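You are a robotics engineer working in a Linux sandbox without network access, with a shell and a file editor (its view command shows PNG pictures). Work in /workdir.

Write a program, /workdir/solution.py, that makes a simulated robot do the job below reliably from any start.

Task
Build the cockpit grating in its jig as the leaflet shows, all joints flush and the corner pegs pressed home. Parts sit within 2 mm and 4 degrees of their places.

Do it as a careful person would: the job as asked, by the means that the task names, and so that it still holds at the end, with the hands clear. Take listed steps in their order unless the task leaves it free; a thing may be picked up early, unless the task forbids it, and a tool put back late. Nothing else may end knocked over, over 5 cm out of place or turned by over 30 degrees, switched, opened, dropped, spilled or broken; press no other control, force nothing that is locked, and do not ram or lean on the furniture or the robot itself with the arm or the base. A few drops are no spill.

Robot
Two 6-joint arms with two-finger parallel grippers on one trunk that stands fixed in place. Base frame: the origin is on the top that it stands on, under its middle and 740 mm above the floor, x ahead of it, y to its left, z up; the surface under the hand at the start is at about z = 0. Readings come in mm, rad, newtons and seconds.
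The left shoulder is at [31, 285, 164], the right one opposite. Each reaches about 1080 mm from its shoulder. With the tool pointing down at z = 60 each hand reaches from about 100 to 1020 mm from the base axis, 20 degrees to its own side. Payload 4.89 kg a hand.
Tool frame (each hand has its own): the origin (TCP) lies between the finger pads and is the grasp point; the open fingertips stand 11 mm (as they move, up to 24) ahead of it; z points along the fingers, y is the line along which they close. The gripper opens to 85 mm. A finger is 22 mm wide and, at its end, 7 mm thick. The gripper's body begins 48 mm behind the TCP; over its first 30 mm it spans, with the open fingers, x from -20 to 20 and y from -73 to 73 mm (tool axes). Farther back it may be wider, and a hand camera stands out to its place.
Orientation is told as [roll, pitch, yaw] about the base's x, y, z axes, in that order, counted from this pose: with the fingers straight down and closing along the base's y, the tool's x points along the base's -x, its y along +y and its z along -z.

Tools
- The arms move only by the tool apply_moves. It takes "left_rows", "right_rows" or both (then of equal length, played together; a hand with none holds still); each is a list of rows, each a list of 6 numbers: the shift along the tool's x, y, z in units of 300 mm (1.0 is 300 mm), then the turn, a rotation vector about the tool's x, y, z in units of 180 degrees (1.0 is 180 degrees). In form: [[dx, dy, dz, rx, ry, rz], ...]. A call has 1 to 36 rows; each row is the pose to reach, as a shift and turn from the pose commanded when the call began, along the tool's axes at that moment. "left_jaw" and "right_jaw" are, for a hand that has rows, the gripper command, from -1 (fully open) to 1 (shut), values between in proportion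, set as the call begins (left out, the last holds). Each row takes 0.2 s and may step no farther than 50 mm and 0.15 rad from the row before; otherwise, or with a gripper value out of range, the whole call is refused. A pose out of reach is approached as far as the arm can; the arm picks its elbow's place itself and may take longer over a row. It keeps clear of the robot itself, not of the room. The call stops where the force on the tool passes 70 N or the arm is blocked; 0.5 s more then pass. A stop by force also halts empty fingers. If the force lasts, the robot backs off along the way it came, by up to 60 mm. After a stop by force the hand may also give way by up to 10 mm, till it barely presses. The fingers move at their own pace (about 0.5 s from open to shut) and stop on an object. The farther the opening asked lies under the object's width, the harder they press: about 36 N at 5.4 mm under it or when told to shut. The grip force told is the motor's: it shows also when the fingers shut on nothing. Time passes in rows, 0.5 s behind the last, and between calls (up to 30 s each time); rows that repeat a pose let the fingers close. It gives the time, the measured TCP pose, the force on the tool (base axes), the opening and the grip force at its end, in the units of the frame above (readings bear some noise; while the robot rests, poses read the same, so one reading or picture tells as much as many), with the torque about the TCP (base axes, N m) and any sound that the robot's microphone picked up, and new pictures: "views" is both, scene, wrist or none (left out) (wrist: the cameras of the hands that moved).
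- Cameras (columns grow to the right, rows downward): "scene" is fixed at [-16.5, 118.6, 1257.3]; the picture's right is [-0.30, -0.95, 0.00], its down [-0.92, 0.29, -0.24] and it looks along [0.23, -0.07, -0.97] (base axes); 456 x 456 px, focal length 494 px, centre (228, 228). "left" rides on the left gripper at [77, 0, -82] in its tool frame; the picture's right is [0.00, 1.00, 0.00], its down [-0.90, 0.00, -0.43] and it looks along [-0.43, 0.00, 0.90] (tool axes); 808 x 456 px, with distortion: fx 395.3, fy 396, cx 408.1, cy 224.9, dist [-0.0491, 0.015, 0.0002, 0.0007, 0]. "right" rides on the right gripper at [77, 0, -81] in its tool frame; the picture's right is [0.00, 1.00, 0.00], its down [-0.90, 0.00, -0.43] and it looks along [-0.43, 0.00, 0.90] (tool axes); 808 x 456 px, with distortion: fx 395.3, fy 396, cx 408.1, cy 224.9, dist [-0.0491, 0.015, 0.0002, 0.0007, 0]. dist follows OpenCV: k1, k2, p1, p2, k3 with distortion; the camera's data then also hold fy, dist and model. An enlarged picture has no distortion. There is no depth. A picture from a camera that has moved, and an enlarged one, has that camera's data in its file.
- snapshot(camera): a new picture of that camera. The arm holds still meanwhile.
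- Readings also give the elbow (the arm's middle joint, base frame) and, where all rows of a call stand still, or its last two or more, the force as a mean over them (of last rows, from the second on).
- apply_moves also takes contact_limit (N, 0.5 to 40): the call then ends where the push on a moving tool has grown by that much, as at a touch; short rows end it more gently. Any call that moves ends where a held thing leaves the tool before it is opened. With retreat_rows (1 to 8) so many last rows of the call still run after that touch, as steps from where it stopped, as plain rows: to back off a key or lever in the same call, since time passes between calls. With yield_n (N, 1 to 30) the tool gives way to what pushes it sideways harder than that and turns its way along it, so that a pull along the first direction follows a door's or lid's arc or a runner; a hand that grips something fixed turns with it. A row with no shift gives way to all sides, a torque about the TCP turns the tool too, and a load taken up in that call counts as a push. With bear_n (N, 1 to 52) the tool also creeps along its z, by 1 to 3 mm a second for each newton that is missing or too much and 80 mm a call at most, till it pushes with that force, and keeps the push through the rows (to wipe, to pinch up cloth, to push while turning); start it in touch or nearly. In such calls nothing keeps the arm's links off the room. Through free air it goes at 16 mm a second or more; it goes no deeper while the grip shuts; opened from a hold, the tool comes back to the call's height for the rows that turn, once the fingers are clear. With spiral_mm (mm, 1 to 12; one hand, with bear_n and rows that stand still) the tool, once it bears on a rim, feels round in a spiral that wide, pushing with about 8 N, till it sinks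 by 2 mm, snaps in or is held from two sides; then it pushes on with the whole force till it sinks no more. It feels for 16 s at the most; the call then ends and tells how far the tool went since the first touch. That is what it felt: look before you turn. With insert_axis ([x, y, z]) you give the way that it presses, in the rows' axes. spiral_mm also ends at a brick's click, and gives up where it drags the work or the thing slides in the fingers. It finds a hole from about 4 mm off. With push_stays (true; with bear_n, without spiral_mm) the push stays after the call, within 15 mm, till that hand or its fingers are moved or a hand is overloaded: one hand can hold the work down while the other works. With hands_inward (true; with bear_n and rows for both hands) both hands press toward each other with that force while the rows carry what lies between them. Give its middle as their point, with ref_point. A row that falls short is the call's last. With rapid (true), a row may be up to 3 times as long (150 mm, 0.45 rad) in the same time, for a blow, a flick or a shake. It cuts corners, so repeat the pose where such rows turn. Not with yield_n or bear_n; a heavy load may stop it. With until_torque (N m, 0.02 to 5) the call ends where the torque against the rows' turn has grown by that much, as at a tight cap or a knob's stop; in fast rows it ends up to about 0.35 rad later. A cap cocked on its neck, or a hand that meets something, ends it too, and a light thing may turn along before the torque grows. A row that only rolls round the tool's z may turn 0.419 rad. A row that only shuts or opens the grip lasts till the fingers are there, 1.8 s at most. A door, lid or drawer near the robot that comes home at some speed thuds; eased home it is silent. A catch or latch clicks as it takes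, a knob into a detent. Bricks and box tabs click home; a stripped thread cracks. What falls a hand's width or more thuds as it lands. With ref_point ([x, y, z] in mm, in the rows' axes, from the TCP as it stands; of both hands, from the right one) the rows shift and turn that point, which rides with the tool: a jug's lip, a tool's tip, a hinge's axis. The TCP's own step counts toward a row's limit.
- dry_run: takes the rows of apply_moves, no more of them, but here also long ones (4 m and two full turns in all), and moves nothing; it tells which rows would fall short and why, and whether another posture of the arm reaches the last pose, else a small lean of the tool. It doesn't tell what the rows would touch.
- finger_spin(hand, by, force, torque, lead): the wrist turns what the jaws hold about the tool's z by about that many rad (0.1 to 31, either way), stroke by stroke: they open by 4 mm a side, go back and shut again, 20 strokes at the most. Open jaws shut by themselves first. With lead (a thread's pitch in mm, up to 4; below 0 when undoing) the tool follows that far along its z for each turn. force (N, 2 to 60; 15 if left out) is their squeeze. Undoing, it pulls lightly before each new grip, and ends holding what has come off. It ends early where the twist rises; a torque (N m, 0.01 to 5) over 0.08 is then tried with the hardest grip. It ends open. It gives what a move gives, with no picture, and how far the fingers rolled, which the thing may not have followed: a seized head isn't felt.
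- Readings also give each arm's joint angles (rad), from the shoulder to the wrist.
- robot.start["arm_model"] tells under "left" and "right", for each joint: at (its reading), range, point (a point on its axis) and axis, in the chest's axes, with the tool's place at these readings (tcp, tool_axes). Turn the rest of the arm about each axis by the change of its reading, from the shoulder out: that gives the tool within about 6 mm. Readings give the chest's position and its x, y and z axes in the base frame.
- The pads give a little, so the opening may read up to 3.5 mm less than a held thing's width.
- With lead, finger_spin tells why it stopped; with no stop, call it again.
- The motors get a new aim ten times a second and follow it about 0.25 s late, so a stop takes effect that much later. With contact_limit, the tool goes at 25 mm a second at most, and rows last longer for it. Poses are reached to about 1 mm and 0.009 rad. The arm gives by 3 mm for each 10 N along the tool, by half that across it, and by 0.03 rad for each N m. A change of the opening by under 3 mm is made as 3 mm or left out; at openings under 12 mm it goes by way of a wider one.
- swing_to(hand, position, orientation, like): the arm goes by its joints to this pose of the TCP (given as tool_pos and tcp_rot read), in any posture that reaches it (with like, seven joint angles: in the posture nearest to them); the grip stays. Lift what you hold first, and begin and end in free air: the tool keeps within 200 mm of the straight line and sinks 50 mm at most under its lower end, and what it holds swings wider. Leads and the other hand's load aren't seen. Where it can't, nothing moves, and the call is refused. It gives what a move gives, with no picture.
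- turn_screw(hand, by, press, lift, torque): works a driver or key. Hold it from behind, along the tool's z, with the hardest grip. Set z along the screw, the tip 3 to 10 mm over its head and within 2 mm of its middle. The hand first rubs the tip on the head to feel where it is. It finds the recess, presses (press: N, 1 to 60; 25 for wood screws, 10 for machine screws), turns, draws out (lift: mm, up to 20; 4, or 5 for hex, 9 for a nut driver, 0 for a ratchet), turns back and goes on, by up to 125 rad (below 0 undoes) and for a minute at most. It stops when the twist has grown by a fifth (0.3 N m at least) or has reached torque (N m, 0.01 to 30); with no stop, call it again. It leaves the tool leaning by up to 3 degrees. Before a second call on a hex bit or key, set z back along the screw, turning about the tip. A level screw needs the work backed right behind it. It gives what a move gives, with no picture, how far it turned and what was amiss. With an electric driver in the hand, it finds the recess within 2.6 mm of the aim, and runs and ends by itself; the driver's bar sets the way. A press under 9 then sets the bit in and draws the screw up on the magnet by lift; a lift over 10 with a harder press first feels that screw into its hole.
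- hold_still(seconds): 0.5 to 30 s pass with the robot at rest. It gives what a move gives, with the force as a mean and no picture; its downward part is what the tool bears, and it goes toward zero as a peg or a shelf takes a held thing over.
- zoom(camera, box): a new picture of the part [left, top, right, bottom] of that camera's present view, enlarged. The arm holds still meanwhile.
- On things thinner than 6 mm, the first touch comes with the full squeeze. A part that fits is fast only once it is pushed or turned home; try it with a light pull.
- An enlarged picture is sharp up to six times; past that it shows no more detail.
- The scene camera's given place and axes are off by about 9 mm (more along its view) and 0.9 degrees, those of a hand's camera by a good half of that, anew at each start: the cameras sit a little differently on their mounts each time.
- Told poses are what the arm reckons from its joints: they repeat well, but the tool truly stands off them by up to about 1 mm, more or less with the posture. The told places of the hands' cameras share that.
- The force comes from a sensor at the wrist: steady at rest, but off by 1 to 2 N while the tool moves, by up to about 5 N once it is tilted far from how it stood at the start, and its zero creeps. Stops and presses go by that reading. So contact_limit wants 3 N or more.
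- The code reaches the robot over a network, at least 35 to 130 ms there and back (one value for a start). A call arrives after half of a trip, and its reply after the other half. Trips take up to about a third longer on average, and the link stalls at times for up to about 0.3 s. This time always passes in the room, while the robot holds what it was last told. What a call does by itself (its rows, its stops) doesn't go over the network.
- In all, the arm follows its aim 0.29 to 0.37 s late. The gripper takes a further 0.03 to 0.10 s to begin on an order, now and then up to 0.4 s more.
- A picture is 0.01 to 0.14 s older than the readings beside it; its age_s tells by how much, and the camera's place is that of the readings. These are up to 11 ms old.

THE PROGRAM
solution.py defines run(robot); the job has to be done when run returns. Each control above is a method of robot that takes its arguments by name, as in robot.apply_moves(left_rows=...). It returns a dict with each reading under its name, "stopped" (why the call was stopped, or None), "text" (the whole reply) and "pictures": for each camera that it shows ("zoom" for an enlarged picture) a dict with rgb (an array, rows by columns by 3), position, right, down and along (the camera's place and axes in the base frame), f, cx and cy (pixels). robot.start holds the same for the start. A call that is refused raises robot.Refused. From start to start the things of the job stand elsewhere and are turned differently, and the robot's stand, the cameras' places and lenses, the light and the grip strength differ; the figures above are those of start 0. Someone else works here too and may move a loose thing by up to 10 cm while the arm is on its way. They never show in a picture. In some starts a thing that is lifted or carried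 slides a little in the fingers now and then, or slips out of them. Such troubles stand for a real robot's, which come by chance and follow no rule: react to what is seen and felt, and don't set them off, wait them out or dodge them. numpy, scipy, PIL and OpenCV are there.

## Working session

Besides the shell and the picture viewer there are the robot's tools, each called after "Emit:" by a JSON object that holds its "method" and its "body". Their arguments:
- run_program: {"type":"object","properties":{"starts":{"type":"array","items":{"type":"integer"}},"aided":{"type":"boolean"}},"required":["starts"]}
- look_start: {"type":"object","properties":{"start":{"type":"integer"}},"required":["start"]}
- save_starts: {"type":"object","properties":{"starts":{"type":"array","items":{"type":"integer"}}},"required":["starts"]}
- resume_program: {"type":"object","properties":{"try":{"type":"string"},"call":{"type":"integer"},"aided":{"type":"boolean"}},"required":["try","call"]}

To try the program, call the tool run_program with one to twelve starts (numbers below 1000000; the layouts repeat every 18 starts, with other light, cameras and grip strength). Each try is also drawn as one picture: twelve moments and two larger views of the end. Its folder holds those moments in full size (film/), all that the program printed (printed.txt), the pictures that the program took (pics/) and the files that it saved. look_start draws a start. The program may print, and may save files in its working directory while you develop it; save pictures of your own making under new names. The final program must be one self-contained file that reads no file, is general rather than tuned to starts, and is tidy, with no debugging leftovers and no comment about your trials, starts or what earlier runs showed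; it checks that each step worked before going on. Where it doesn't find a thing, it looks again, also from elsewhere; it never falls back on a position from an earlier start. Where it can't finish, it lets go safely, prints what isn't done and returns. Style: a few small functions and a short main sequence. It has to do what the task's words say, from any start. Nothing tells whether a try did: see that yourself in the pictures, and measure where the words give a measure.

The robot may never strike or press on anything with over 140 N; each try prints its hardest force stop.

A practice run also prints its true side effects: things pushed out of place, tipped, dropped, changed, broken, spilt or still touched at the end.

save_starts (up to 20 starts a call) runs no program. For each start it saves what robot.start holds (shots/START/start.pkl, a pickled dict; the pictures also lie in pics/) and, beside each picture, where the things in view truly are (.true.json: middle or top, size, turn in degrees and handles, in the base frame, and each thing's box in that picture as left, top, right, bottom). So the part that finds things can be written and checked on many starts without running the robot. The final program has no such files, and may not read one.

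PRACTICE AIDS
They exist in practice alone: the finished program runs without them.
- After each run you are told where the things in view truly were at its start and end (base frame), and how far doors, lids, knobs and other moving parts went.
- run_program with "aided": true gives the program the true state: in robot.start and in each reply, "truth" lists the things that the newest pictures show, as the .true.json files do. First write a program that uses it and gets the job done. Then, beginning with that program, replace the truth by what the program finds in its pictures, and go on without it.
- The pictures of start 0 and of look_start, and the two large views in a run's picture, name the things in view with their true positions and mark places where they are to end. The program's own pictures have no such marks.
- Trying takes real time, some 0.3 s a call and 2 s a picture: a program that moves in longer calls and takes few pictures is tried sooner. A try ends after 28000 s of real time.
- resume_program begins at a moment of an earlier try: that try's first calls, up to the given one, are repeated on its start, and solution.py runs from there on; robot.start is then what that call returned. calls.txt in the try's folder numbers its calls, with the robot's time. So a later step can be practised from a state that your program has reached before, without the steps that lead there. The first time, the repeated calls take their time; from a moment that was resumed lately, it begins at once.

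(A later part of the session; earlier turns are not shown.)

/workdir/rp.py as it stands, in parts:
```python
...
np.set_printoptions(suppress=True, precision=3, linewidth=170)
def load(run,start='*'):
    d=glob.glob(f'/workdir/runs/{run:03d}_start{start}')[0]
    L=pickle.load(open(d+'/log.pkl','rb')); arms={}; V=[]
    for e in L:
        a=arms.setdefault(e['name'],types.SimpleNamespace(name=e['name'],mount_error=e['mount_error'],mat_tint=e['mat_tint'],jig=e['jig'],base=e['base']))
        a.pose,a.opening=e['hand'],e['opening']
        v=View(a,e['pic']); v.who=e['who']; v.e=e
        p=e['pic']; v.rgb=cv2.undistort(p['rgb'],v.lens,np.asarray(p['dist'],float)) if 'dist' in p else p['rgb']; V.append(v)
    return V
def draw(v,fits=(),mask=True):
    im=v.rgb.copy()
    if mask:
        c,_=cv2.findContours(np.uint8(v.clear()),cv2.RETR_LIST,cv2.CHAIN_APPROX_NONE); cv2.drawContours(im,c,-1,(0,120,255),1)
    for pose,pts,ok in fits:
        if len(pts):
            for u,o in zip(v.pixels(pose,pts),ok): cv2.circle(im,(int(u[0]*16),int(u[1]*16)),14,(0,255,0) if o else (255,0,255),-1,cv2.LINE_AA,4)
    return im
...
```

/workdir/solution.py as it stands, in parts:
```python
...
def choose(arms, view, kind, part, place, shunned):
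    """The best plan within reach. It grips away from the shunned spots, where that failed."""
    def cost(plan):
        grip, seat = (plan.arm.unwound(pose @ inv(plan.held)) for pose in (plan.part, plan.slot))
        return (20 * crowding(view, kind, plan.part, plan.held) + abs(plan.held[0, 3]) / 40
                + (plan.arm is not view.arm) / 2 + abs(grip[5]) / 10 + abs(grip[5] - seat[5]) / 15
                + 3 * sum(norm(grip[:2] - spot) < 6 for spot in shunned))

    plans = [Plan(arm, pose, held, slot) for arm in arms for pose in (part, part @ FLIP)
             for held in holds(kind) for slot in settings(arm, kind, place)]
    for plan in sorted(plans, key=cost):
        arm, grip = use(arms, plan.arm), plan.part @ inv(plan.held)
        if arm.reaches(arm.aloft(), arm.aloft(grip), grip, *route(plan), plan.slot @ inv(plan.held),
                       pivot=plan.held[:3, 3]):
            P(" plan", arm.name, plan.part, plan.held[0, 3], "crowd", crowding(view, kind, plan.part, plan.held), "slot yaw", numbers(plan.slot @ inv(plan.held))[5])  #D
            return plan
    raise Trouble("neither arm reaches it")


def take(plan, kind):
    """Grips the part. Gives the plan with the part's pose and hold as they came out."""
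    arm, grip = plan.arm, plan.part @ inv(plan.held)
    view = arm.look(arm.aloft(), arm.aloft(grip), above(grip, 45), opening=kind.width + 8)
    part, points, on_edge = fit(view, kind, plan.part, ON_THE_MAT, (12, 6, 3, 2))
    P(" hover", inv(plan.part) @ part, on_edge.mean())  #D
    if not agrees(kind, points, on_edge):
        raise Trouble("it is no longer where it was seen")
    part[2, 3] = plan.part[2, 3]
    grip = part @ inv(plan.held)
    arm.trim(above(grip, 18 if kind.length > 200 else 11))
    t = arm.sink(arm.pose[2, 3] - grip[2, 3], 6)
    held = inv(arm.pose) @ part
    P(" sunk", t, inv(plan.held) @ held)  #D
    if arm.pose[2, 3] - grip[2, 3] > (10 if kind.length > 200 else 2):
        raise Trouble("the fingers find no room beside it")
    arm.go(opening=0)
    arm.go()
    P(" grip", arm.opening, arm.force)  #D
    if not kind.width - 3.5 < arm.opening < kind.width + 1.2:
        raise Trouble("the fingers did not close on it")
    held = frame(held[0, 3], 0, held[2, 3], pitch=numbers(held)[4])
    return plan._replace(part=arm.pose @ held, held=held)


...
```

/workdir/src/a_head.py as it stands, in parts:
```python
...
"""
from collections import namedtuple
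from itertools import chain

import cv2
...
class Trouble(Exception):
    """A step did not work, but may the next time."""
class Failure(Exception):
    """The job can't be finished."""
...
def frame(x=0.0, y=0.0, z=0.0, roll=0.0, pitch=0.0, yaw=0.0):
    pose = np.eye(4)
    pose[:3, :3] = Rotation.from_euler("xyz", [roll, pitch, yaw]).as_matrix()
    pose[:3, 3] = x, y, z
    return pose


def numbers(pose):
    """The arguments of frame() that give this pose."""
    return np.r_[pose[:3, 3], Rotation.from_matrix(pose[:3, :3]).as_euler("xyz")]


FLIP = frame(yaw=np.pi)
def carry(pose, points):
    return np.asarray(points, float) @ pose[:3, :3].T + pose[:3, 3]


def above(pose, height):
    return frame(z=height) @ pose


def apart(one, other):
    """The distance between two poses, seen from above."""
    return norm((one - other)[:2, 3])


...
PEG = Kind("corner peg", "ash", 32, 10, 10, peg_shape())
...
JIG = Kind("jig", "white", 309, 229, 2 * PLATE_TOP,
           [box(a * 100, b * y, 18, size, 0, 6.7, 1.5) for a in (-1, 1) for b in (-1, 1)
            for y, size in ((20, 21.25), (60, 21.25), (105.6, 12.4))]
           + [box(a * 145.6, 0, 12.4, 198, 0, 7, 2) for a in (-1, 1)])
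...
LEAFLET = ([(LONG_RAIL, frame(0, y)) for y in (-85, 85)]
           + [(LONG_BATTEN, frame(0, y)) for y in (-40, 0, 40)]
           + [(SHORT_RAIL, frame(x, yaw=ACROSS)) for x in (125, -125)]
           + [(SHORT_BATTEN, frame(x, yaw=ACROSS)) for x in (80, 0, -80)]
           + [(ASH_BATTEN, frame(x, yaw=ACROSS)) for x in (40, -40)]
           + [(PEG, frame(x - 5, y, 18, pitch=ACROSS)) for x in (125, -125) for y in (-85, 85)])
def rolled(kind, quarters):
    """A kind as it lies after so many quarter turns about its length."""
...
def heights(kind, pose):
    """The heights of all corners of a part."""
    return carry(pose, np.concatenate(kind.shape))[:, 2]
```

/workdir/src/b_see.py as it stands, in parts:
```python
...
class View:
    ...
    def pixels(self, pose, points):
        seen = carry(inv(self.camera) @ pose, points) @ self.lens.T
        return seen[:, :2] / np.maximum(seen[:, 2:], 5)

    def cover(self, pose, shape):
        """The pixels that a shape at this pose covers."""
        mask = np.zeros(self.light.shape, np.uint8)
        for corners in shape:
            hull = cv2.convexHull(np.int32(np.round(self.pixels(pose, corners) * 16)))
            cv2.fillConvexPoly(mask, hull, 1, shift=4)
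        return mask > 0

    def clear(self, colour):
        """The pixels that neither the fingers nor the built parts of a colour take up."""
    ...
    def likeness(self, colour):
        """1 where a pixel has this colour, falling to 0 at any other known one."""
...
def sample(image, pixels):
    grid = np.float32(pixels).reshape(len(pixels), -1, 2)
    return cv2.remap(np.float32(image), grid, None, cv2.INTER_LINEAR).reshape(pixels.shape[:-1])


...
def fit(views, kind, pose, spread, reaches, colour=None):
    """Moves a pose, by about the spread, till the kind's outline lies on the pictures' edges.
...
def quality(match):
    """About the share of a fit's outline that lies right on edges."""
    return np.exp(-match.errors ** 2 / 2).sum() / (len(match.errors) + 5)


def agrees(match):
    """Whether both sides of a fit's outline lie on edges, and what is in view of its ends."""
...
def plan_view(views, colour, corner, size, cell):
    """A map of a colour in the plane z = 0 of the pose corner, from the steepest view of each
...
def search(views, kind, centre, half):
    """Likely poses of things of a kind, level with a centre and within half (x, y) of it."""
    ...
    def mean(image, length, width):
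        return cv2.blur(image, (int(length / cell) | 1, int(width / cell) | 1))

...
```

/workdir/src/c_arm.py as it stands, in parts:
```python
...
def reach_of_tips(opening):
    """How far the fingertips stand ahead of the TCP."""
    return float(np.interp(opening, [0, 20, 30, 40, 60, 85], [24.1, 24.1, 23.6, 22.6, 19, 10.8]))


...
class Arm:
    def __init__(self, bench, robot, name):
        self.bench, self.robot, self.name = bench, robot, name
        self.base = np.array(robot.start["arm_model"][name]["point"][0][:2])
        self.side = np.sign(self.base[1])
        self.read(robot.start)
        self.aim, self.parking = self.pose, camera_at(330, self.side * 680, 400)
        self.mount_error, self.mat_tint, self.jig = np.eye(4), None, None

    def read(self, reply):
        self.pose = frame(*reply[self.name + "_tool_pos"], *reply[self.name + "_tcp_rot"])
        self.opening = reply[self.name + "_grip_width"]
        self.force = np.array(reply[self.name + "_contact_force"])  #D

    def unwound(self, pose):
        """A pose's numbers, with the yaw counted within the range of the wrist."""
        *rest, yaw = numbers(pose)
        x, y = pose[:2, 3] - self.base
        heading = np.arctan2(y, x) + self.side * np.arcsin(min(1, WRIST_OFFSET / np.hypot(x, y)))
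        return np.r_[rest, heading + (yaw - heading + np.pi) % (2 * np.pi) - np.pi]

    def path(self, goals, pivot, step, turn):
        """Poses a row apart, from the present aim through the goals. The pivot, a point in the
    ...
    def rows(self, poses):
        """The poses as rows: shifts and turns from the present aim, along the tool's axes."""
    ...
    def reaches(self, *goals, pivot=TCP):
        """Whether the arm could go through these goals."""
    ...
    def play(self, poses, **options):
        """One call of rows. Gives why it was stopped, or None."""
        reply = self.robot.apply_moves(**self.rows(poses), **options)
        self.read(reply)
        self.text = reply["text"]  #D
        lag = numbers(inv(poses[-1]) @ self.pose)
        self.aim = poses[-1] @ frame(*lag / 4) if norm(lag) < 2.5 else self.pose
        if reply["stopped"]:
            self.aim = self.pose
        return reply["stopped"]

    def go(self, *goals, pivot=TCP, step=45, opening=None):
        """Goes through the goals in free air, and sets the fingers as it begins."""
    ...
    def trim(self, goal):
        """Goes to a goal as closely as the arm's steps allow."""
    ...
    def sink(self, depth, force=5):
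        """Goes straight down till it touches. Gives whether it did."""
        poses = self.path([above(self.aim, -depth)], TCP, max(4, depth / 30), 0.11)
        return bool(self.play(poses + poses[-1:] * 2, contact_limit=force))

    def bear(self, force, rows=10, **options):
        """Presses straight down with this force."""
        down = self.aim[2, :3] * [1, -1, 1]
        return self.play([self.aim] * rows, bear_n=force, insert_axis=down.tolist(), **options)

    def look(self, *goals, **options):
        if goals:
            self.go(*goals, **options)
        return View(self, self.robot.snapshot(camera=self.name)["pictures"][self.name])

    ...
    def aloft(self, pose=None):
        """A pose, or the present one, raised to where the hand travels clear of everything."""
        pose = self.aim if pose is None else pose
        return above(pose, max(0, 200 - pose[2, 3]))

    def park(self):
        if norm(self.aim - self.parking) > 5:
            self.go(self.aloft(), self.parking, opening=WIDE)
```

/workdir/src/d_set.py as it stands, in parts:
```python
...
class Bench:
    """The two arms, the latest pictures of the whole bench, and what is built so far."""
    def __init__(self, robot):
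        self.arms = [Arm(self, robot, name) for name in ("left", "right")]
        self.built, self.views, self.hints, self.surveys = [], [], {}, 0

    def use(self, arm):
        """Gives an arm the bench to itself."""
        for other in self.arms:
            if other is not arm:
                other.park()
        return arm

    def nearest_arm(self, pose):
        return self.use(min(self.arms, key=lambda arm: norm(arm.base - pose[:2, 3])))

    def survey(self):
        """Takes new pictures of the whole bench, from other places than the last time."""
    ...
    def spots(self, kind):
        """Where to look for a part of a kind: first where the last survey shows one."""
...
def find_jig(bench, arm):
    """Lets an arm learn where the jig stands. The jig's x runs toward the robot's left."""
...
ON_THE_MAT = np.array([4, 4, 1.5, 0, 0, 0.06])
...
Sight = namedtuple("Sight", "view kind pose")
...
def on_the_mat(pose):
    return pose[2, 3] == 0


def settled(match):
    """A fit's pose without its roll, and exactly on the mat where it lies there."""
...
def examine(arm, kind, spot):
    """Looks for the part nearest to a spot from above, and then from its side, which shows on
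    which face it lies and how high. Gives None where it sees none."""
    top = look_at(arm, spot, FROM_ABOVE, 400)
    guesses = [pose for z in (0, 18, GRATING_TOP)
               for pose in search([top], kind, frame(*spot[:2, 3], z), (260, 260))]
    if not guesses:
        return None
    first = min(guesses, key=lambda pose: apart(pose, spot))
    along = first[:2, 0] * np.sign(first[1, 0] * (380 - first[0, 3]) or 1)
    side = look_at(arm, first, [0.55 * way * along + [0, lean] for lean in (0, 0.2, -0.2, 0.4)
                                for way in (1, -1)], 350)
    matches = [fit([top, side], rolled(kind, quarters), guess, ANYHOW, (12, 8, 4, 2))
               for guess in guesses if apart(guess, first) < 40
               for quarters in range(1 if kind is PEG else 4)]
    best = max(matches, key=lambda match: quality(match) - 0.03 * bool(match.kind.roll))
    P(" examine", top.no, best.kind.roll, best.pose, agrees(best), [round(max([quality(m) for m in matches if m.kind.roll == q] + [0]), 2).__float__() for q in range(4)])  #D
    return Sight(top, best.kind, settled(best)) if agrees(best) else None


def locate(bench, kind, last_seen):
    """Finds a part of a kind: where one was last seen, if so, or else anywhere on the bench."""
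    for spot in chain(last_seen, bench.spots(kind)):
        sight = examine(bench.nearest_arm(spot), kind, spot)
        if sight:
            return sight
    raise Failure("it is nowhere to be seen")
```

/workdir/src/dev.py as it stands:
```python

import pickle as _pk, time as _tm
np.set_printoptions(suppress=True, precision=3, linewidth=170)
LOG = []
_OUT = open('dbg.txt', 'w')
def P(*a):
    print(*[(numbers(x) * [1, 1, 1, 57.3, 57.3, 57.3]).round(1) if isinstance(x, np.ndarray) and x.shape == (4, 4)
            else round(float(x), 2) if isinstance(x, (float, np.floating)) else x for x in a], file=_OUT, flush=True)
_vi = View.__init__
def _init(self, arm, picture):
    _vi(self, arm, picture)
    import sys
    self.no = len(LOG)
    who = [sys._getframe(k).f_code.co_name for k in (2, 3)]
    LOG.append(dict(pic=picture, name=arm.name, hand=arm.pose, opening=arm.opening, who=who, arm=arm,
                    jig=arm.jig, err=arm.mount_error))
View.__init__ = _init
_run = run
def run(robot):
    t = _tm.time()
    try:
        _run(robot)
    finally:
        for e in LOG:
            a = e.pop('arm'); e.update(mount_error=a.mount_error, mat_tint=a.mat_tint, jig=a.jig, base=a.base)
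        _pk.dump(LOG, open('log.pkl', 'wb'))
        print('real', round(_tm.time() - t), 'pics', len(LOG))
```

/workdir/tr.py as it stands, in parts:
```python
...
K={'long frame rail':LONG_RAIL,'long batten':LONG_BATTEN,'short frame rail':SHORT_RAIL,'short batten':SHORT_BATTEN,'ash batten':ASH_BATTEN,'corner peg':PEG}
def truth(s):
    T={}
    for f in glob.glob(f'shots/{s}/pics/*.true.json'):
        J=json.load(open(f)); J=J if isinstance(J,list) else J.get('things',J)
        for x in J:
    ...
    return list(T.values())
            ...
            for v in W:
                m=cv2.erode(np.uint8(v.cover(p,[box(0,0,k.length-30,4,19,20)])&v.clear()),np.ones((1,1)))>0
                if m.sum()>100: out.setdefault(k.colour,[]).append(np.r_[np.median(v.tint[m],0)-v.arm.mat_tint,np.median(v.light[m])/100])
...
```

```bash
cd /workdir && cat > src/e_bar.py <<'E'


# ---------------------------------------------------------------- taking and carrying a part

CARRY_HEIGHT = 55.0  # of a carried part's underside
PEG_PITCH = -0.38  # a lying peg is taken aslant, so that the hand can stand it up

# a part's pose where it lies, in the hand, and where it is to go
Plan = namedtuple("Plan", "arm kind part held slot")


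def is_long(kind):
    return kind.length > 200


def holds(kind):
    """Poses of a part in the hand. One of its ends is in the camera's view, and the fingers
    stay above the bars that it is to cross."""
    tips = reach_of_tips(kind.width)
    if kind is PEG:
        return [frame(-11, 0, -tips, pitch=-PEG_PITCH) @ frame(kind.length / 2 + 2, 0, -0.7)]
    depth = 15 if is_long(kind) else 6
    return [frame(kind.length / 2 - end, 0, depth - kind.height - tips)
            for end in (68, 39, kind.length - 38, 13)]


def settings(arm, kind, slot):
    """The poses in which an arm can bring a part to a slot, for the part is symmetric."""
    if kind is not PEG:
        return [slot, slot @ FLIP]
    middle = carry(slot, [0, 0, kind.height / 2])
    outward = np.arctan2(*(middle[:2] - arm.base)[::-1])
    return [frame(*middle, 0, np.pi / 2, yaw) @ frame(z=-kind.height / 2)
            for yaw in np.radians([90, -90, 120, -120]) if np.cos(yaw - outward) > -0.3]


def route(plan):
    """The hand's poses that carry the part from where it is to over its slot. It turns only
    abreast of the jig, midway between the robot and the leaflet."""
    lifted, over = (above(pose, max(15, CARRY_HEIGHT - heights(plan.kind, pose).min()))
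                    for pose in (plan.part, plan.slot))
    abreast = [frame(x=plan.arm.jig[0, 3] - pose[0, 3]) @ pose for pose in (lifted, over)]
    return [pose @ inv(plan.held) for pose in (lifted, *abreast, over)]


def crowding(sight, part, along, across):
    """The share of a grid of points round a part at which something else lies on the mat."""
    view, kind = sight.view, sight.kind
    taken = (view.likeness("mat") < 0.5) & ~view.cover(sight.pose, kind.shape) & view.clear("mat")
    points = [(x, y, kind.height / 2) for x in along for y in across]
    return sample(taken, view.pixels(part, points)).mean()


def choose(bench, sight, slots, shunned):
    """The best plan within reach, to one of the slots: pairs of an arm and a pose. It grips
    away from the shunned spots, which were tried before."""
    def crowd(plan):
        beside = plan.kind.width / 2 + np.arange(3, 14, 2)
        return crowding(sight, plan.part, np.arange(-12, 13, 4) - plan.held[0, 3], [*beside, *-beside])

    def cost(plan):
        grip, seat = (plan.arm.unwound(pose @ inv(plan.held)) for pose in (plan.part, plan.slot))
        return (20 * crowd(plan) + abs(plan.held[0, 3]) / 40 + (plan.arm is not sight.view.arm) / 2
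                + abs(grip[5]) / 10 + abs(grip[5] - seat[5]) / 15
                + 3 * sum(norm(grip[:2] - spot) < 6 for spot in shunned))

    ways = (sight.kind, sight.pose), (rolled(sight.kind, 2 * sight.kind.roll), sight.pose @ FLIP)
    plans = [Plan(arm, kind, part, held, slot)
             for arm, slot in slots for kind, part in ways for held in holds(kind)]
    for plan in sorted(plans, key=cost):
        arm, grip = bench.use(plan.arm), plan.part @ inv(plan.held)
        if arm.reaches(arm.aloft(), arm.aloft(grip), grip, *route(plan), plan.slot @ inv(plan.held),
                       pivot=plan.held[:3, 3]):
            P(" plan", arm.name, plan.part, plan.held[0, 3], "crowd", crowd(plan), "slot yaw", numbers(plan.slot @ inv(plan.held))[5])  #D
            shunned.append(grip[:2, 3])
            return plan
    raise Trouble("neither arm reaches it")


def take(plan):
    """Grips the part. Gives the plan with the part's pose and hold as they came out."""
    arm, kind, part = plan.arm, plan.kind, plan.part
    grip = part @ inv(plan.held)
    arm.go(arm.aloft(), arm.aloft(grip), above(grip, 45),
           opening=kind.width + (8 if on_the_mat(part) else 14))
    match = fit([arm.look()], kind, part, ON_THE_MAT, (12, 6, 3, 2))
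    P(" hover", inv(part) @ match.pose, quality(match), agrees(match), len(LOG) - 1)  #D
    if agrees(match):
        part = above(match.pose, part[2, 3] - match.pose[2, 3])
    elif on_the_mat(part):
        raise Trouble("it is no longer where it was seen")
    grip = part @ inv(plan.held)
    arm.trim(above(grip, 18 if is_long(kind) else 11))
    arm.sink(arm.pose[2, 3] - grip[2, 3], 6)
    held = inv(arm.pose) @ part
    P(" sunk", inv(plan.held) @ held)  #D
    if arm.pose[2, 3] - grip[2, 3] > (10 if is_long(kind) else 2):
        raise Trouble("the fingers find no room beside it")
    held = frame(held[0, 3], 0, held[2, 3], pitch=numbers(held)[4])
    arm.plan = plan._replace(part=arm.pose @ held, held=held)
    arm.go(opening=0)
    arm.go()
    P(" grip", arm.opening, arm.force)  #D
    if not kind.width - 3.5 < arm.opening < kind.width + 1.2:
        let_go(arm)
        raise Trouble("the fingers did not close on it")
    return arm.plan


def haul(plan):
    plan.arm.go(*route(plan), pivot=plan.held[:3, 3], step=35)


def holding(arm):
    return arm.plan is not None and arm.opening > 5


def let_go(arm):
    """Opens the fingers and rises. The part is to be looked for where it was held."""
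    plan, arm.plan = arm.plan, None
    arm.bench.last_seen = [arm.pose @ plan.held]
    arm.go(opening=max(arm.opening, plan.kind.width) + 8)
    arm.go(above(arm.aim, 45))


def set_down(plan):
    """Carries the part to a slot on the mat and leaves it there."""
    haul(plan)
    plan.arm.go(above(plan.slot @ inv(plan.held), 15))
    plan.arm.sink(20)
    let_go(plan.arm)


def put_back(arm):
    """Empties a hand: a part that it still holds goes back to where it lay, or else straight down."""
    if holding(arm):
        try:
            set_down(arm.plan._replace(part=arm.pose @ arm.plan.held, slot=arm.plan.part))
        except Trouble:
            if holding(arm):
                arm.sink(100)
    if arm.plan:
        let_go(arm)


# ---------------------------------------------------------------- righting a fallen bar

def spare_place(bench, near):
    """The nearest place abreast of the jig that has room to roll a bar over."""
    bench.survey()
    x = bench.arms[0].jig[0, 3]
    bare = (plan_view(bench.views, "mat", frame(x - 150, -900), (60, 360), 5) > 0.5).mean(axis=1)
    lanes = 5 * np.flatnonzero(np.convolve(bare > 0.95, np.ones(33), "same") == 33) - 900
    if not len(lanes):
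        raise Trouble("the mat has no room to spare")
    return frame(x, min(lanes, key=lambda y: abs(y - near[1, 3])))


def tip_over(arm, kind, part):
    """Rolls a bar onto the face at its +y, as one rolls a pencil under a fingertip."""
    edge = part @ frame(20, kind.width / 2)
    yaw = (numbers(part)[5] + np.pi / 2) % np.pi - np.pi / 2
    tips = [carry(edge @ frame(roll=-turn), [0, -5.5, kind.height]) for turn in np.linspace(0, 1.2, 10)]
    arc = [frame(*tip + 7 * part[:3, 1] + [0, 0, reach_of_tips(0)], yaw=yaw) for tip in tips]
    arm.go(arm.aloft(), arm.aloft(arc[0]), above(arc[0], 20), opening=0)
    arm.trim(above(arc[0], 6))
    if not arm.sink(10, 4):
        raise Trouble("it is no longer where it was seen")
    pressed = arm.pose[2, 3] - arc[0][2, 3] - 3.5
    arm.go(*(above(pose, pressed) for pose in arc))
    arm.go(above(arm.aim, 45))


def set_right(bench, sight, shunned):
    """Rolls a bar toward its proper face, or first takes it to where there is room for that."""
    kind = sight.kind
    for part in {1: [sight.pose], 2: [sight.pose, sight.pose @ FLIP], 3: [sight.pose @ FLIP]}[kind.roll]:
        ahead = np.arange(-kind.width / 2 - 8, kind.width / 2 + 45, 3)
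        crowd = crowding(sight, part, np.arange(-kind.length / 2, kind.length / 2, 4), ahead)
        P(" roll room", crowd)  #D
        if on_the_mat(part) and crowd < 0.01:
            return tip_over(sight.view.arm, kind, part)
    spare = spare_place(bench, sight.pose)
    P(" spare", spare)  #D
    slots = [(arm, slot) for arm in bench.arms for slot in (spare, spare @ FLIP)]
    set_down(take(choose(bench, sight, slots, shunned)))
E
cat > src/f_job.py <<'E'


# ---------------------------------------------------------------- building

IN_THE_HAND = np.array([5, 1.5, 1, 0.005, 0.015, 0.008])


def aim(plan):
    """Looks how the part sits in the hand, just over its slot. Gives the hand's pose that seats it."""
    arm, kind = plan.arm, plan.kind
    near = above(plan.slot, 28) if kind is PEG else above(plan.slot, 24) @ frame(x=-12)
    view = arm.look(near @ inv(plan.held))
    if not holding(arm):
        raise Trouble("it has slipped out of the fingers")
    match = fit([view], kind, arm.pose @ plan.held, IN_THE_HAND,
                (8, 5, 3, 2) if kind is PEG else (30, 12, 5, 3, 2))
    P(" inhand", inv(arm.pose @ plan.held) @ match.pose, quality(match), agrees(match), len(match.errors), view.no)  #D
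    return plan.slot @ inv(inv(arm.pose) @ match.pose if quality(match) > 0.4 else plan.held)


def lay(arm, kind, seat):
    """Lowers a bar into its slot. Gives whether it went in."""
    arm.go(above(seat, 24))
    arm.trim(above(seat, 10 if is_long(kind) else 13))
    P(" above", inv(seat) @ arm.pose)  #D
    arm.sink(14)
    P(" laid", inv(seat) @ arm.pose)  #D
    return arm.pose[2, 3] - seat[2, 3] < (4 if is_long(kind) else 8.8)


def stick(arm, kind, seat):
    """Pushes a peg into its hole as far as it goes lightly. Gives whether it went in."""
    arm.trim(above(seat, 21))
    P(" above", arm.pose[:3, 3] - seat[:3, 3])  #D
    arm.bear(12)
    for search_round in ({}, {"spiral_mm": 3}):
        arm.bear(12, **search_round)
        P(" stuck", arm.pose[:3, 3] - seat[:3, 3], arm.force)  #D
        if arm.pose[2, 3] - seat[2, 3] < 8:
            return True
    return False


def insert(plan):
    """Carries a part to its slot, starts it there and lets it go."""
    haul(plan)
    for _ in range(2):
        seat = aim(plan)
        if (stick if plan.kind is PEG else lay)(plan.arm, plan.kind, seat):
            return let_go(plan.arm)
        plan.arm.go(above(plan.arm.aim, 20))
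    raise Trouble("it does not go into its place")


def press(arm, kind, place):
    """Presses a part home with the shut fingers, and feels that it stands no higher than it should."""
    ends = (-100, 100) if is_long(kind) else (-60, 60)
    points = [(-kind.length / 2, 0, kind.height / 2)] if kind is PEG else [(x, 0, 20) for x in ends]
    for point in carry(arm.jig @ place, points):
        top = frame(*point + [0, 0, reach_of_tips(0)], yaw=numbers(arm.aim)[5])
        arm.go(above(top, 22), opening=0)
        arm.sink(28, 4 if kind is PEG else 8)
        P(" press", arm.pose[2, 3] - top[2, 3])  #D
        for force in (32, 45) if kind is PEG else (15,):
            if arm.pose[2, 3] - top[2, 3] > (0 if kind is PEG else 1.5):
                arm.bear(force)
                P("  bear", arm.pose[2, 3] - top[2, 3], arm.force, "snap" in arm.text)  #D
        proud = arm.pose[2, 3] - top[2, 3]
        arm.go(above(top, 22))
        if not -4 < proud < (0.3 if kind is PEG else 1.5):
            raise Trouble(f"it stands {proud:.0f} mm off its proper height")


def seated(sight, place):
    """Whether a bar that is seen already lies in its slot."""
    slot = inv(sight.view.arm.jig @ place) @ sight.pose
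    return np.abs(carry(slot, [(-100, 0, 0), (100, 0, 0)])[:, 1:]).max() < 3 and abs(slot[0, 3]) < 5


def build(bench, kind, place):
    """Fetches a part and sets it home at its place. Where a step fails, it finds the part anew."""
    bench.last_seen, shunned = [], []
    for _ in range(12):
        try:
            sight = locate(bench, kind)
            arm = sight.view.arm
            if sight.kind.roll:
                set_right(bench, sight, shunned)
                continue
            if not seated(sight, place):
                slots = [(a, slot) for a in bench.arms for slot in settings(a, kind, a.jig @ place)]
                plan = take(choose(bench, sight, slots, shunned))
                arm = plan.arm
                insert(plan)
            press(arm, kind, place)
            bench.built.append((kind, place))
            return
        except Trouble as trouble:
            print(f"{kind.name}: {trouble}")
            P("TROUBLE", trouble, len(LOG), [a.text[:12] for a in bench.arms])  #D
            for arm in bench.arms:
                put_back(arm)
    raise Failure(f"the {kind.name} can't be set in its place")


def prepare(bench):
    """Draws the hands back from the leaflet, and finds the jig with both."""
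    for arm in bench.arms:
        x, y = arm.pose[:2, 3]
        arm.go(frame(min(x, 500), arm.side * max(arm.side * y, 100), 330))
    bench.survey()
    for arm in reversed(bench.arms):
        find_jig(bench, arm)


def run(robot):
    bench = Bench(robot)
    try:
        prepare(bench)
        for kind, place in LEAFLET:
            P(kind.name, place[:2, 3])  #D
            build(bench, kind, place)
        print("The grating is built.")
    except (Trouble, Failure) as reason:
        missing = ", ".join(kind.name for kind, _ in LEAFLET[len(bench.built):])
        print(f"Stopped, as {reason}. Not built in: {missing}.")
    for arm in bench.arms:
        with suppress(Trouble):
            put_back(arm)
            arm.park()
E
python3 - <<'E'
s=open('src/a_head.py').read()
s=s.replace("from collections import namedtuple\n","from collections import namedtuple\nfrom contextlib import suppress\n")
open('src/a_head.py','w').write(s)
s=open('src/d_set.py').read()
s=s.replace('''self.built, self.views, self.hints, self.surveys = [], [], {}, 0''','''self.built, self.views, self.surveys = [], [], 0
        self.hints, self.last_seen = {}, []''')
s=s.replace('''def locate(bench, kind, last_seen):
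    """Finds a part of a kind: where one was last seen, if so, or else anywhere on the bench."""
    for spot in chain(last_seen, bench.spots(kind)):
        sight = examine(bench.nearest_arm(spot), kind, spot)
        if sight:
            return sight
    raise Failure("it is nowhere to be seen")''','''def locate(bench, kind):
    """Finds a part of a kind: where one was last seen, if so, or else anywhere on the bench."""
    for spot in chain(bench.last_seen, bench.spots(kind)):
        with suppress(Trouble):
            sight = examine(bench.nearest_arm(spot), kind, spot)
            bench.last_seen = [sight.pose]
            return sight
    raise Failure(f"no further {kind.name} is to be seen")''')
s=s.replace('''which face it lies and how high. Gives None where it sees none."""''','''which face it lies and how high."""''')
s=s.replace('''    if not guesses:
        return None
''','''    if not guesses:
        P(" nothing at", spot, top.no)  #D
        raise Trouble("nothing like it lies there")
''')
s=s.replace('''    return Sight(top, best.kind, settled(best)) if agrees(best) else None
''','''    if not agrees(best):
        raise Trouble("something else lies there")
    return Sight(top, best.kind, settled(best))
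''')
open('src/d_set.py','w').write(s)
s=open('src/c_arm.py').read()
s=s.replace("self.mount_error, self.mat_tint, self.jig = np.eye(4), None, None","self.mount_error, self.mat_tint, self.jig, self.plan = np.eye(4), None, None, None\n        self.text = ''  #D")
s=s.replace('''        reply = self.robot.apply_moves(**self.rows(poses), **options)
''','''        try:
            reply = self.robot.apply_moves(**self.rows(poses), **options)
        except self.robot.Refused as refusal:
            raise Trouble(f"a move was refused: {refusal}") from refusal
''')
open('src/c_arm.py','w').write(s)
s=open('src/dev.py').read()
s=s.replace("jig=arm.jig, err=arm.mount_error))","jig=arm.jig, err=arm.mount_error, built=len(arm.bench.built)))")
open('src/dev.py','w').write(s)
s=open('rp.py').read()
s=s.replace("a.pose,a.opening=e['hand'],e['opening']","a=types.SimpleNamespace(**vars(a)); a.bench=types.SimpleNamespace(built=LEAFLET[:e.get('built',0)]); a.pose,a.opening=e['hand'],e['opening']")
s=s.replace("v.clear())","v.clear(fits[0].kind.colour if fits else 'mat'))").replace("for pose,pts,ok in fits:\n","for _,pose,pts,err in fits:\n        ok=err<2.2\n")
s=s.replace("def load(","def P(*a): print(*[(numbers(x)*[1,1,1,57.3,57.3,57.3]).round(1) if isinstance(x,np.ndarray) and x.shape==(4,4) else round(float(x),2) if isinstance(x,(float,np.floating)) else x for x in a])\ndef load(")
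s=s.replace("v.who=e['who'];","v.no=len(V); v.who=e['who'];")
open('rp.py','w').write(s)
E
cat > src/x_res.py <<'E'

def mk(robot, cal, built=0):
    robot.start.setdefault("arm_model", {"left": {"point": [[60., 420., 0]]}, "right": {"point": [[60., -420., 0]]}})
    bench = Bench(robot)
    bench.built += LEAFLET[:built]
    for a in bench.arms:
        a.mount_error, a.mat_tint, a.jig = (np.array(x) for x in cal[a.name])
    return bench
E
./mk.sh src/dev.py
cat > tmp/t1.py <<'E'
import sys; sys.path.insert(0,'/workdir')
from tr import *
import time
for run,s in [(17,0),(9,14)]+[(20,k) for k in range(1,7)]:
    V=load(run,s)[:8]; T=truth(s); out=[]
    t=time.time()
    for k in K.values():
        g=search(V,k,frame(360),(400,950)); tt=[p for kk,p in T if kk is k]
        miss=[p[:2,3].tolist() for p in tt if not any(apart(p,q)<25 for q in g)]
        fals=[(i,q[:2,3].round().tolist()) for i,q in enumerate(g) if not any(apart(p,q)<25 for p in tt)]
        if miss or fals: out.append((k.name,len(tt),'miss',miss,'false',fals))
    print(s,round(time.time()-t,1),len(search(V,JIG,frame(360),(400,950))),out)
E
python3 tmp/t1.py
```

```text
0 3.7 4 [('long batten', 2, 'miss', [], 'false', [(2, [272.0, 573.0]), (3, [101.0, -139.0]), (4, [154.0, 497.0]), (5, [384.0, 658.0])]), ('short batten', 3, 'miss', [], 'false', [(3, [353.0, 637.0]), (4, [428.0, 444.0]), (5, [187.0, 516.0]), (6, [328.0, 437.0]), (7, [684.0, -757.0]), (8, [261.0, 368.0]), (9, [366.0, 371.0]), (10, [139.0, 849.0])]), ('ash batten', 2, 'miss', [], 'false', [(2, [667.0, 456.0]), (3, [745.0, -552.0]), (4, [54.0, 808.0]), (5, [792.0, -662.0]), (6, [93.0, 874.0]), (7, [740.0, -717.0]), (8, [90.0, -822.0]), (9, [792.0, -771.0]), (10, [53.0, -796.0]), (11, [59.0, 831.0]), (12, [784.0, -607.0]), (13, [752.0, -415.0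]), (14, [749.0, 916.0]), (15, [9.0, 858.0]), (16, [619.0, -771.0]), (17, [21.0, 838.0]), (18, [709.0, -457.0]), (19, [788.0, -722.0]), (20, [784.0, -586.0]), (21, [16.0, 903.0]), (22, [782.0, -411.0]), (23, [19.0, 881.0]), (24, [420.0, -189.0]), (25, [710.0, -17.0]), (26, [791.0, 526.0]), (27, [687.0, 724.0]), (28, [497.0, -234.0]), (29, [713.0, 890.0]), (30, [768.0, -563.0]), (31, [143.0, 882.0]), (32, [14.0, 922.0]), (33, [748.0, -779.0]), (34, [136.0, -710.0]), (35, [584.0, 898.0]), (36, [652.0, 832.0]), (37, [78.0, 832.0])]), ('corner peg', 4, 'miss', [], 'false', [(0, [325.0, -394.0]), (1, [707.0, -356.0]), (2, [639.0, 194.0]), (4, [677.0, 537.0]), (5, [480.0, -258.0]), (9, [59.0, -412.0]), (10, [485.0, -320.0]), (11, [185.0, -499.0]), (12, [478.0, -180.0]), (13, [480.0, -201.0]), (14, [760.0, 589.0]), (15, [480.0, -239.0]), (16, [488.0, -159.0]), (17, [645.0, 230.0]), (18, [745.0, -705.0]), (19, [408.0, -198.0]), (20, [653.0, 39.0]), (21, [502.0, -167.0]), (22, [663.0, 67.0]), (23, [746.0, -532.0]), (24, [655.0, -822.0]), (25, [740.0, 586.0]), (26, [275.0, -238.0]), (27, [359.0, -201.0]), (28, [739.0, 545.0]), (29, [687.0, 629.0]), (30, [754.0, -572.0]), (31, [57.0, -397.0]), (32, [753.0, -763.0]), (33, [45.0, -494.0]), (34, [671.0, 417.0]), (35, [123.0, 422.0]), (36, [728.0, -456.0]), (37, [630.0, -31.0]), (38, [56.0, 415.0]), (39, [734.0, 27.0]), (40, [757.0, 237.0]), (41, [53.0, -714.0]), (42, [686.0, 708.0]), (43, [739.0, -46.0]), (44, [58.0, 814.0]), (45, [51.0, -819.0]), (46, [757.0, -561.0]), (47, [752.0, -721.0]), (48, [237.0, -252.0]), (49, [95.0, 923.0]), (50, [632.0, 74.0]), (51, [60.0, 919.0]), (52, [757.0, -648.0]), (53, [768.0, 532.0]), (54, [106.0, -407.0]), (55, [70.0, -456.0]), (56, [751.0, -552.0])])]
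14 4.1 5 [('short frame rail', 2, 'miss', [], 'false', [(2, [481.0, 327.0])]), ('short batten', 3, 'miss', [], 'false', [(3, [445.0, 410.0]), (4, [454.0, 563.0]), (5, [689.0, -743.0]), (6, [349.0, 368.0]), (7, [714.0, 862.0]), (8, [553.0, 404.0]), (9, [768.0, -761.0]), (10, [448.0, 388.0]), (11, [674.0, -712.0])]), ('ash batten', 2, 'miss', [], 'false', [(2, [669.0, 455.0]), (3, [725.0, -416.0]), (4, [745.0, 584.0]), (5, [639.0, -779.0]), (6, [759.0, -657.0]), (7, [53.0, 807.0]), (8, [89.0, -822.0]), (9, [679.0, 918.0]), (10, [689.0, -836.0]), (11, [59.0, -733.0]), (12, [48.0, 895.0]), (13, [631.0, -796.0]), (14, [688.0, 720.0]), (15, [754.0, -495.0]), (16, [50.0, 384.0]), (17, [92.0, 876.0]), (18, [10.0, 924.0]), (19, [4.0, 867.0]), (20, [23.0, 834.0]), (21, [757.0, -557.0]), (22, [778.0, -627.0]), (23, [757.0, -377.0]), (24, [762.0, 894.0]), (25, [706.0, 898.0]), (26, [796.0, -113.0]), (27, [23.0, 894.0]), (28, [737.0, -690.0]), (29, [786.0, -733.0]), (30, [668.0, -768.0]), (31, [811.0, 597.0]), (32, [499.0, -231.0]), (33, [784.0, -98.0]), (34, [714.0, 870.0]), (35, [762.0, -583.0]), (36, [684.0, 862.0]), (37, [143.0, 883.0]), (38, [582.0, 898.0]), (39, [134.0, -709.0]), (40, [44.0, 403.0]), (41, [481.0, -235.0]), (42, [634.0, -826.0]), (43, [90.0, -797.0]), (44, [696.0, -413.0]), (45, [724.0, -747.0])]), ('corner peg', 4, 'miss', [], 'false', [(0, [478.0, -310.0]), (1, [647.0, -26.0]), (2, [688.0, 643.0]), (5, [649.0, -765.0]), (8, [582.0, 856.0]), (9, [748.0, 592.0]), (10, [678.0, 541.0]), (11, [489.0, -323.0]), (12, [674.0, 636.0]), (13, [345.0, -226.0]), (14, [482.0, -169.0]), (15, [671.0, 488.0]), (16, [751.0, 883.0]), (17, [745.0, -704.0]), (18, [48.0, -425.0]), (19, [627.0, 106.0]), (20, [747.0, -532.0]), (21, [263.0, -273.0]), (22, [390.0, -360.0]), (23, [212.0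, -294.0]), (24, [618.0, 934.0]), (25, [757.0, -108.0]), (26, [120.0, -419.0]), (27, [253.0, -359.0]), (28, [354.0, -357.0]), (29, [321.0, -240.0]), (30, [739.0, 541.0]), (31, [721.0, -415.0]), (32, [674.0, 522.0]), (33, [733.0, 582.0]), (34, [586.0, 878.0]), (35, [213.0, -365.0]), (36, [73.0, -456.0]), (37, [619.0, 832.0]), (38, [680.0, -820.0]), (39, [49.0, -441.0]), (40, [744.0, -143.0]), (41, [624.0, 84.0]), (42, [181.0, -304.0]), (43, [755.0, -722.0]), (44, [760.0, -711.0]), (45, [267.0, -358.0]), (46, [304.0, -247.0]), (47, [752.0, -119.0]), (48, [754.0, -572.0]), (49, [663.0, -172.0]), (50, [670.0, 454.0]), (51, [725.0, 68.0]), (52, [755.0, -176.0]), (53, [336.0, -358.0]), (54, [58.0, -713.0]), (55, [48.0, 814.0]), (56, [56.0, -819.0]), (57, [669.0, 430.0]), (58, [758.0, -560.0]), (59, [627.0, 118.0]), (60, [116.0, 431.0]), (61, [663.0, -141.0]), (62, [660.0, 926.0]), (63, [630.0, 71.0]), (64, [583.0, 834.0]), (65, [600.0, 805.0]), (66, [733.0, -174.0]), (67, [688.0, 709.0]), (68, [716.0, 75.0]), (69, [728.0, 559.0]), (70, [737.0, 863.0]), (71, [653.0, -137.0]), (72, [753.0, -549.0]), (73, [679.0, 424.0]), (74, [53.0, -468.0]), (75, [239.0, -358.0]), (76, [77.0, 454.0])])]
1 4.3 4 [('long batten', 3, 'miss', [], 'false', [(3, [642.0, 991.0]), (4, [328.0, -254.0]), (5, [296.0, -162.0]), (6, [657.0, 961.0]), (7, [587.0, 840.0]), (8, [609.0, 960.0]), (9, [690.0, 978.0]), (10, [238.0, 457.0])]), ('short frame rail', 2, 'miss', [], 'false', [(0, [398.0, 382.0]), (3, [383.0, 315.0])]), ('short batten', 3, 'miss', [], 'false', [(3, [616.0, 887.0]), (4, [605.0, 904.0]), (5, [509.0, 520.0]), (6, [286.0, 451.0]), (7, [607.0, 945.0]), (8, [511.0, 579.0]), (9, [295.0, 604.0]), (10, [676.0, -728.0]), (11, [292.0, 503.0]), (12, [422.0, 460.0])]), ('ash batten', 2, 'miss', [], 'false',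 [(2, [730.0, -951.0]), (3, [669.0, 504.0]), (4, [746.0, -504.0]), (5, [67.0, 946.0]), (6, [705.0, -317.0]), (7, [747.0, -750.0]), (8, [581.0, 946.0]), (9, [133.0, 932.0]), (10, [692.0, 769.0]), (11, [668.0, 927.0]), (12, [751.0, 640.0]), (13, [793.0, -606.0]), (14, [86.0, 932.0]), (15, [36.0, 847.0]), (16, [89.0, -774.0]), (17, [49.0, -748.0]), (18, [18.0, 959.0]), (19, [148.0, 942.0]), (20, [559.0, 939.0]), (21, [753.0, 954.0]), (22, [169.0, 946.0]), (23, [768.0, -393.0]), (24, [785.0, -550.0]), (25, [711.0, 920.0]), (26, [471.0, 946.0]), (27, [331.0, 946.0]), (28, [219.0, 946.0]), (29, [435.0, 946.0]), (30, [7.0, 899.0]), (31, [377.0, 946.0]), (32, [492.0, 945.0]), (33, [359.0, 944.0]), (34, [19.0, 875.0]), (35, [742.0, 928.0]), (36, [307.0, 940.0]), (37, [689.0, -993.0]), (38, [786.0, -579.0]), (39, [756.0, -411.0]), (40, [776.0, -529.0]), (41, [404.0, 939.0]), (42, [766.0, -506.0]), (43, [18.0, 936.0]), (44, [278.0, 936.0]), (45, [762.0, -636.0]), (46, [710.0, -425.0]), (47, [499.0, -184.0]), (48, [783.0, -383.0]), (49, [232.0, 929.0]), (50, [679.0, 910.0]), (51, [255.0, 929.0]), (52, [32.0, -402.0]), (53, [796.0, -358.0]), (54, [761.0, 683.0]), (55, [529.0, 920.0]), (56, [481.0, -188.0]), (57, [647.0, -1012.0]), (58, [503.0, 923.0]), (59, [727.0, -731.0]), (60, [187.0, 922.0]), (61, [781.0, -758.0])]), ('corner peg', 4, 'miss', [], 'false', [(0, [602.0, 91.0]), (3, [753.0, 651.0]), (4, [481.0, -163.0]), (6, [676.0, 588.0]), (8, [748.0, -659.0]), (9, [751.0, 920.0]), (10, [485.0, -217.0]), (11, [482.0, -187.0]), (12, [480.0, -244.0]), (13, [743.0, 636.0]), (14, [262.0, -208.0]), (15, [616.0, 118.0]), (16, [370.0, -297.0]), (17, [349.0, -290.0]), (18, [410.0, -203.0]), (19, [477.0, -264.0]), (20, [477.0, -116.0]), (21, [753.0, 595.0]), (22, [747.0, -483.0]), (23, [233.0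, -296.0]), (24, [300.0, -297.0]), (25, [510.0, -269.0]), (26, [389.0, -205.0]), (27, [242.0, -201.0]), (28, [344.0, -206.0]), (29, [337.0, -300.0]), (30, [676.0, 684.0]), (31, [712.0, -948.0]), (32, [371.0, -202.0]), (33, [744.0, -455.0]), (34, [259.0, -293.0]), (35, [628.0, 290.0]), (36, [318.0, -290.0]), (37, [641.0, -934.0]), (38, [707.0, -359.0]), (39, [724.0, -661.0]), (40, [695.0, 770.0]), (41, [669.0, 600.0]), (42, [721.0, -361.0]), (43, [695.0, -950.0]), (44, [198.0, -302.0]), (45, [707.0, -306.0]), (46, [279.0, -298.0]), (47, [70.0, 945.0]), (48, [230.0, -198.0]), (49, [751.0, -761.0]), (50, [731.0, 947.0]), (51, [608.0, 241.0]), (52, [381.0, -302.0]), (53, [756.0, -524.0]), (54, [132.0, 947.0]), (55, [54.0, 933.0]), (56, [649.0, -948.0]), (57, [47.0, -772.0]), (58, [677.0, 57.0]), (59, [49.0, -664.0]), (60, [763.0, 650.0]), (61, [766.0, 660.0]), (62, [506.0, -115.0]), (63, [576.0, 947.0]), (64, [54.0, 864.0]), (65, [214.0, -295.0]), (66, [637.0, 875.0]), (67, [758.0, -510.0]), (68, [684.0, -949.0]), (69, [667.0, 477.0]), (70, [696.0, -770.0]), (71, [322.0, -202.0]), (72, [677.0, -938.0]), (73, [734.0, 768.0]), (74, [125.0, -430.0]), (75, [755.0, -595.0]), (76, [481.0, -141.0]), (77, [757.0, -466.0]), (78, [66.0, -412.0]), (79, [623.0, 849.0]), (80, [727.0, 293.0]), (81, [74.0, 390.0]), (82, [59.0, 413.0]), (83, [717.0, -340.0]), (84, [652.0, -783.0])])]
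2 3.8 4 [('long batten', 3, 'miss', [], 'false', [(3, [278.0, -394.0]), (4, [218.0, -129.0]), (5, [285.0, -199.0])]), ('short frame rail', 2, 'miss', [], 'false', [(2, [250.0, 270.0])]), ('short batten', 3, 'miss', [], 'false', [(0, [414.0, 405.0]), (1, [357.0, 466.0]), (5, [682.0, -756.0]), (6, [411.0, 558.0]), (7, [218.0, 483.0]), (8, [516.0, 414.0]), (9, [678.0, -715.0]), (10, [139.0, 849.0])]), ('ash batten', 2, 'miss', [], 'false', [(2, [666.0, 451.0]), (3, [798.0, -739.0]), (4, [723.0, -755.0]), (5, [56.0, 805.0]), (6, [794.0, -662.0]), (7, [92.0, -821.0]), (8, [94.0, 877.0]), (9, [738.0, -503.0]), (10, [797.0, -717.0]), (11, [749.0, 592.0]), (12, [750.0, 921.0]), (13, [754.0, -491.0]), (14, [802.0, -776.0]), (15, [70.0, -735.0]), (16, [786.0, -605.0]), (17, [65.0, 831.0]), (18, [15.0, 848.0]), (19, [28.0, 826.0]), (20, [19.0, 900.0]), (21, [661.0, 863.0]), (22, [665.0, 837.0]), (23, [788.0, -586.0]), (24, [616.0, -766.0]), (25, [30.0, 875.0]), (26, [689.0, 722.0]), (27, [56.0, 387.0]), (28, [145.0, 883.0]), (29, [138.0, -709.0]), (30, [499.0, -234.0]), (31, [768.0, 533.0]), (32, [98.0, -774.0]), (33, [808.0, 594.0]), (34, [668.0, 922.0])]), ('corner peg', 4, 'miss', [], 'false', [(0, [720.0, -409.0]), (1, [712.0, -362.0]), (3, [489.0, -326.0]), (5, [94.0, 421.0]), (7, [683.0, 640.0]), (9, [416.0, -351.0]), (10, [679.0, 537.0]), (11, [265.0, -341.0]), (12, [478.0, -305.0]), (13, [318.0, -344.0]), (14, [165.0, -272.0]), (15, [76.0, -390.0]), (16, [646.0, 87.0]), (17, [250.0, -271.0]), (18, [708.0, -650.0]), (19, [121.0, 425.0]), (20, [713.0, 70.0]), (21, [758.0, 591.0]), (22, [347.0, -344.0]), (23, [110.0, 426.0]), (24, [664.0, -837.0]), (25, [301.0, -345.0]), (26, [283.0, -346.0]), (27, [197.0, -271.0]), (28, [744.0, -705.0]), (29, [74.0, -459.0]), (30, [756.0, -552.0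]), (31, [225.0, -280.0]), (32, [751.0, -732.0]), (33, [248.0, -339.0]), (34, [592.0, -818.0]), (35, [125.0, -419.0]), (36, [741.0, -496.0]), (37, [77.0, 454.0]), (38, [745.0, -751.0]), (39, [721.0, 88.0]), (41, [493.0, -310.0]), (42, [655.0, 114.0]), (43, [752.0, -646.0]), (44, [746.0, -409.0]), (45, [723.0, -757.0]), (46, [675.0, 656.0]), (47, [626.0, 239.0]), (48, [728.0, 916.0]), (49, [671.0, 426.0]), (50, [494.0, -160.0]), (51, [729.0, 578.0]), (52, [122.0, 445.0]), (53, [694.0, -356.0]), (54, [753.0, 736.0]), (55, [705.0, -594.0]), (56, [68.0, 919.0]), (57, [638.0, 278.0]), (58, [650.0, -796.0]), (59, [731.0, 556.0]), (60, [760.0, 536.0]), (61, [758.0, -566.0]), (62, [757.0, -749.0]), (63, [74.0, 389.0]), (64, [395.0, -351.0]), (65, [68.0, -713.0]), (66, [65.0, 813.0]), (67, [68.0, -820.0]), (68, [696.0, -606.0]), (69, [666.0, 832.0]), (70, [377.0, -359.0]), (71, [757.0, 601.0]), (72, [552.0, -746.0]), (73, [603.0, -830.0]), (74, [339.0, -278.0]), (75, [498.0, -197.0]), (76, [687.0, 707.0]), (77, [65.0, 407.0])])]
3 3.4 6 [('long batten', 3, 'miss', [], 'false', [(3, [332.0, -40.0]), (4, [282.0, -87.0])]), ('short batten', 3, 'miss', [], 'false', [(1, [297.0, 772.0]), (4, [358.0, 636.0]), (5, [507.0, 629.0]), (6, [503.0, 567.0])]), ('ash batten', 2, 'miss', [], 'false', [(2, [711.0, -892.0]), (3, [673.0, 695.0]), (4, [720.0, -991.0]), (5, [721.0, -268.0]), (6, [670.0, -862.0]), (7, [62.0, -601.0]), (8, [782.0, -652.0]), (9, [757.0, -543.0]), (10, [719.0, -849.0]), (11, [696.0, -875.0]), (12, [686.0, -964.0]), (13, [701.0, -1002.0]), (14, [800.0, -596.0]), (15, [788.0, -391.0]), (16, [740.0, -395.0]), (17, [777.0, 284.0]), (18, [775.0, -274.0]), (19, [800.0, -543.0]), (20, [791.0, -443.0]), (21, [801.0, -514.0]), (22, [774.0, 177.0]), (23, [653.0, -958.0]), (24, [627.0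, -863.0]), (25, [686.0, 869.0]), (26, [608.0, 524.0]), (27, [744.0, -908.0]), (28, [638.0, -934.0]), (29, [775.0, -623.0]), (30, [26.0, -514.0])]), ('corner peg', 4, 'miss', [], 'false', [(1, [703.0, -443.0]), (4, [489.0, -112.0]), (6, [632.0, 384.0]), (7, [110.0, 410.0]), (8, [347.0, -146.0]), (9, [72.0, -465.0]), (10, [108.0, -408.0]), (11, [480.0, 34.0]), (12, [487.0, 9.0]), (13, [63.0, 400.0]), (14, [669.0, 206.0]), (15, [755.0, -362.0]), (16, [746.0, -337.0]), (17, [756.0, 267.0]), (18, [472.0, -104.0]), (19, [653.0, -775.0]), (20, [498.0, -104.0]), (21, [716.0, -509.0]), (22, [326.0, -140.0]), (23, [482.0, -21.0]), (24, [487.0, 26.0]), (25, [479.0, -85.0]), (26, [124.0, -201.0]), (27, [749.0, 198.0]), (28, [292.0, -144.0]), (29, [684.0, 751.0]), (30, [239.0, -186.0]), (31, [735.0, -446.0]), (32, [73.0, -374.0]), (33, [198.0, -194.0]), (34, [731.0, 922.0]), (35, [142.0, -206.0]), (36, [72.0, -196.0]), (37, [312.0, -141.0]), (38, [507.0, 34.0]), (39, [751.0, 233.0]), (40, [613.0, 490.0]), (41, [693.0, 854.0]), (42, [705.0, -151.0]), (43, [740.0, -507.0]), (44, [271.0, -146.0]), (45, [669.0, 233.0]), (46, [707.0, -898.0]), (47, [692.0, 912.0]), (48, [483.0, -48.0]), (49, [661.0, 351.0]), (50, [733.0, -934.0]), (51, [119.0, -418.0]), (52, [78.0, 383.0]), (53, [757.0, -351.0]), (54, [627.0, -908.0]), (55, [607.0, 455.0]), (56, [756.0, -514.0]), (57, [62.0, -629.0]), (58, [757.0, -627.0]), (59, [60.0, -517.0]), (60, [672.0, -834.0]), (61, [172.0, -151.0]), (62, [696.0, -879.0]), (63, [642.0, 354.0]), (64, [673.0, 629.0]), (65, [641.0, -637.0]), (66, [716.0, -445.0]), (67, [651.0, -787.0]), (68, [708.0, 448.0]), (69, [745.0, 210.0]), (70, [661.0, 239.0]), (71, [714.0, 461.0]), (72, [128.0, 411.0]), (73, [624.0, 365.0]), (74, [479.0, -63.0]), (75, [260.0, -183.0]), (76, [740.0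, -305.0]), (77, [218.0, -146.0]), (78, [66.0, -449.0])])]
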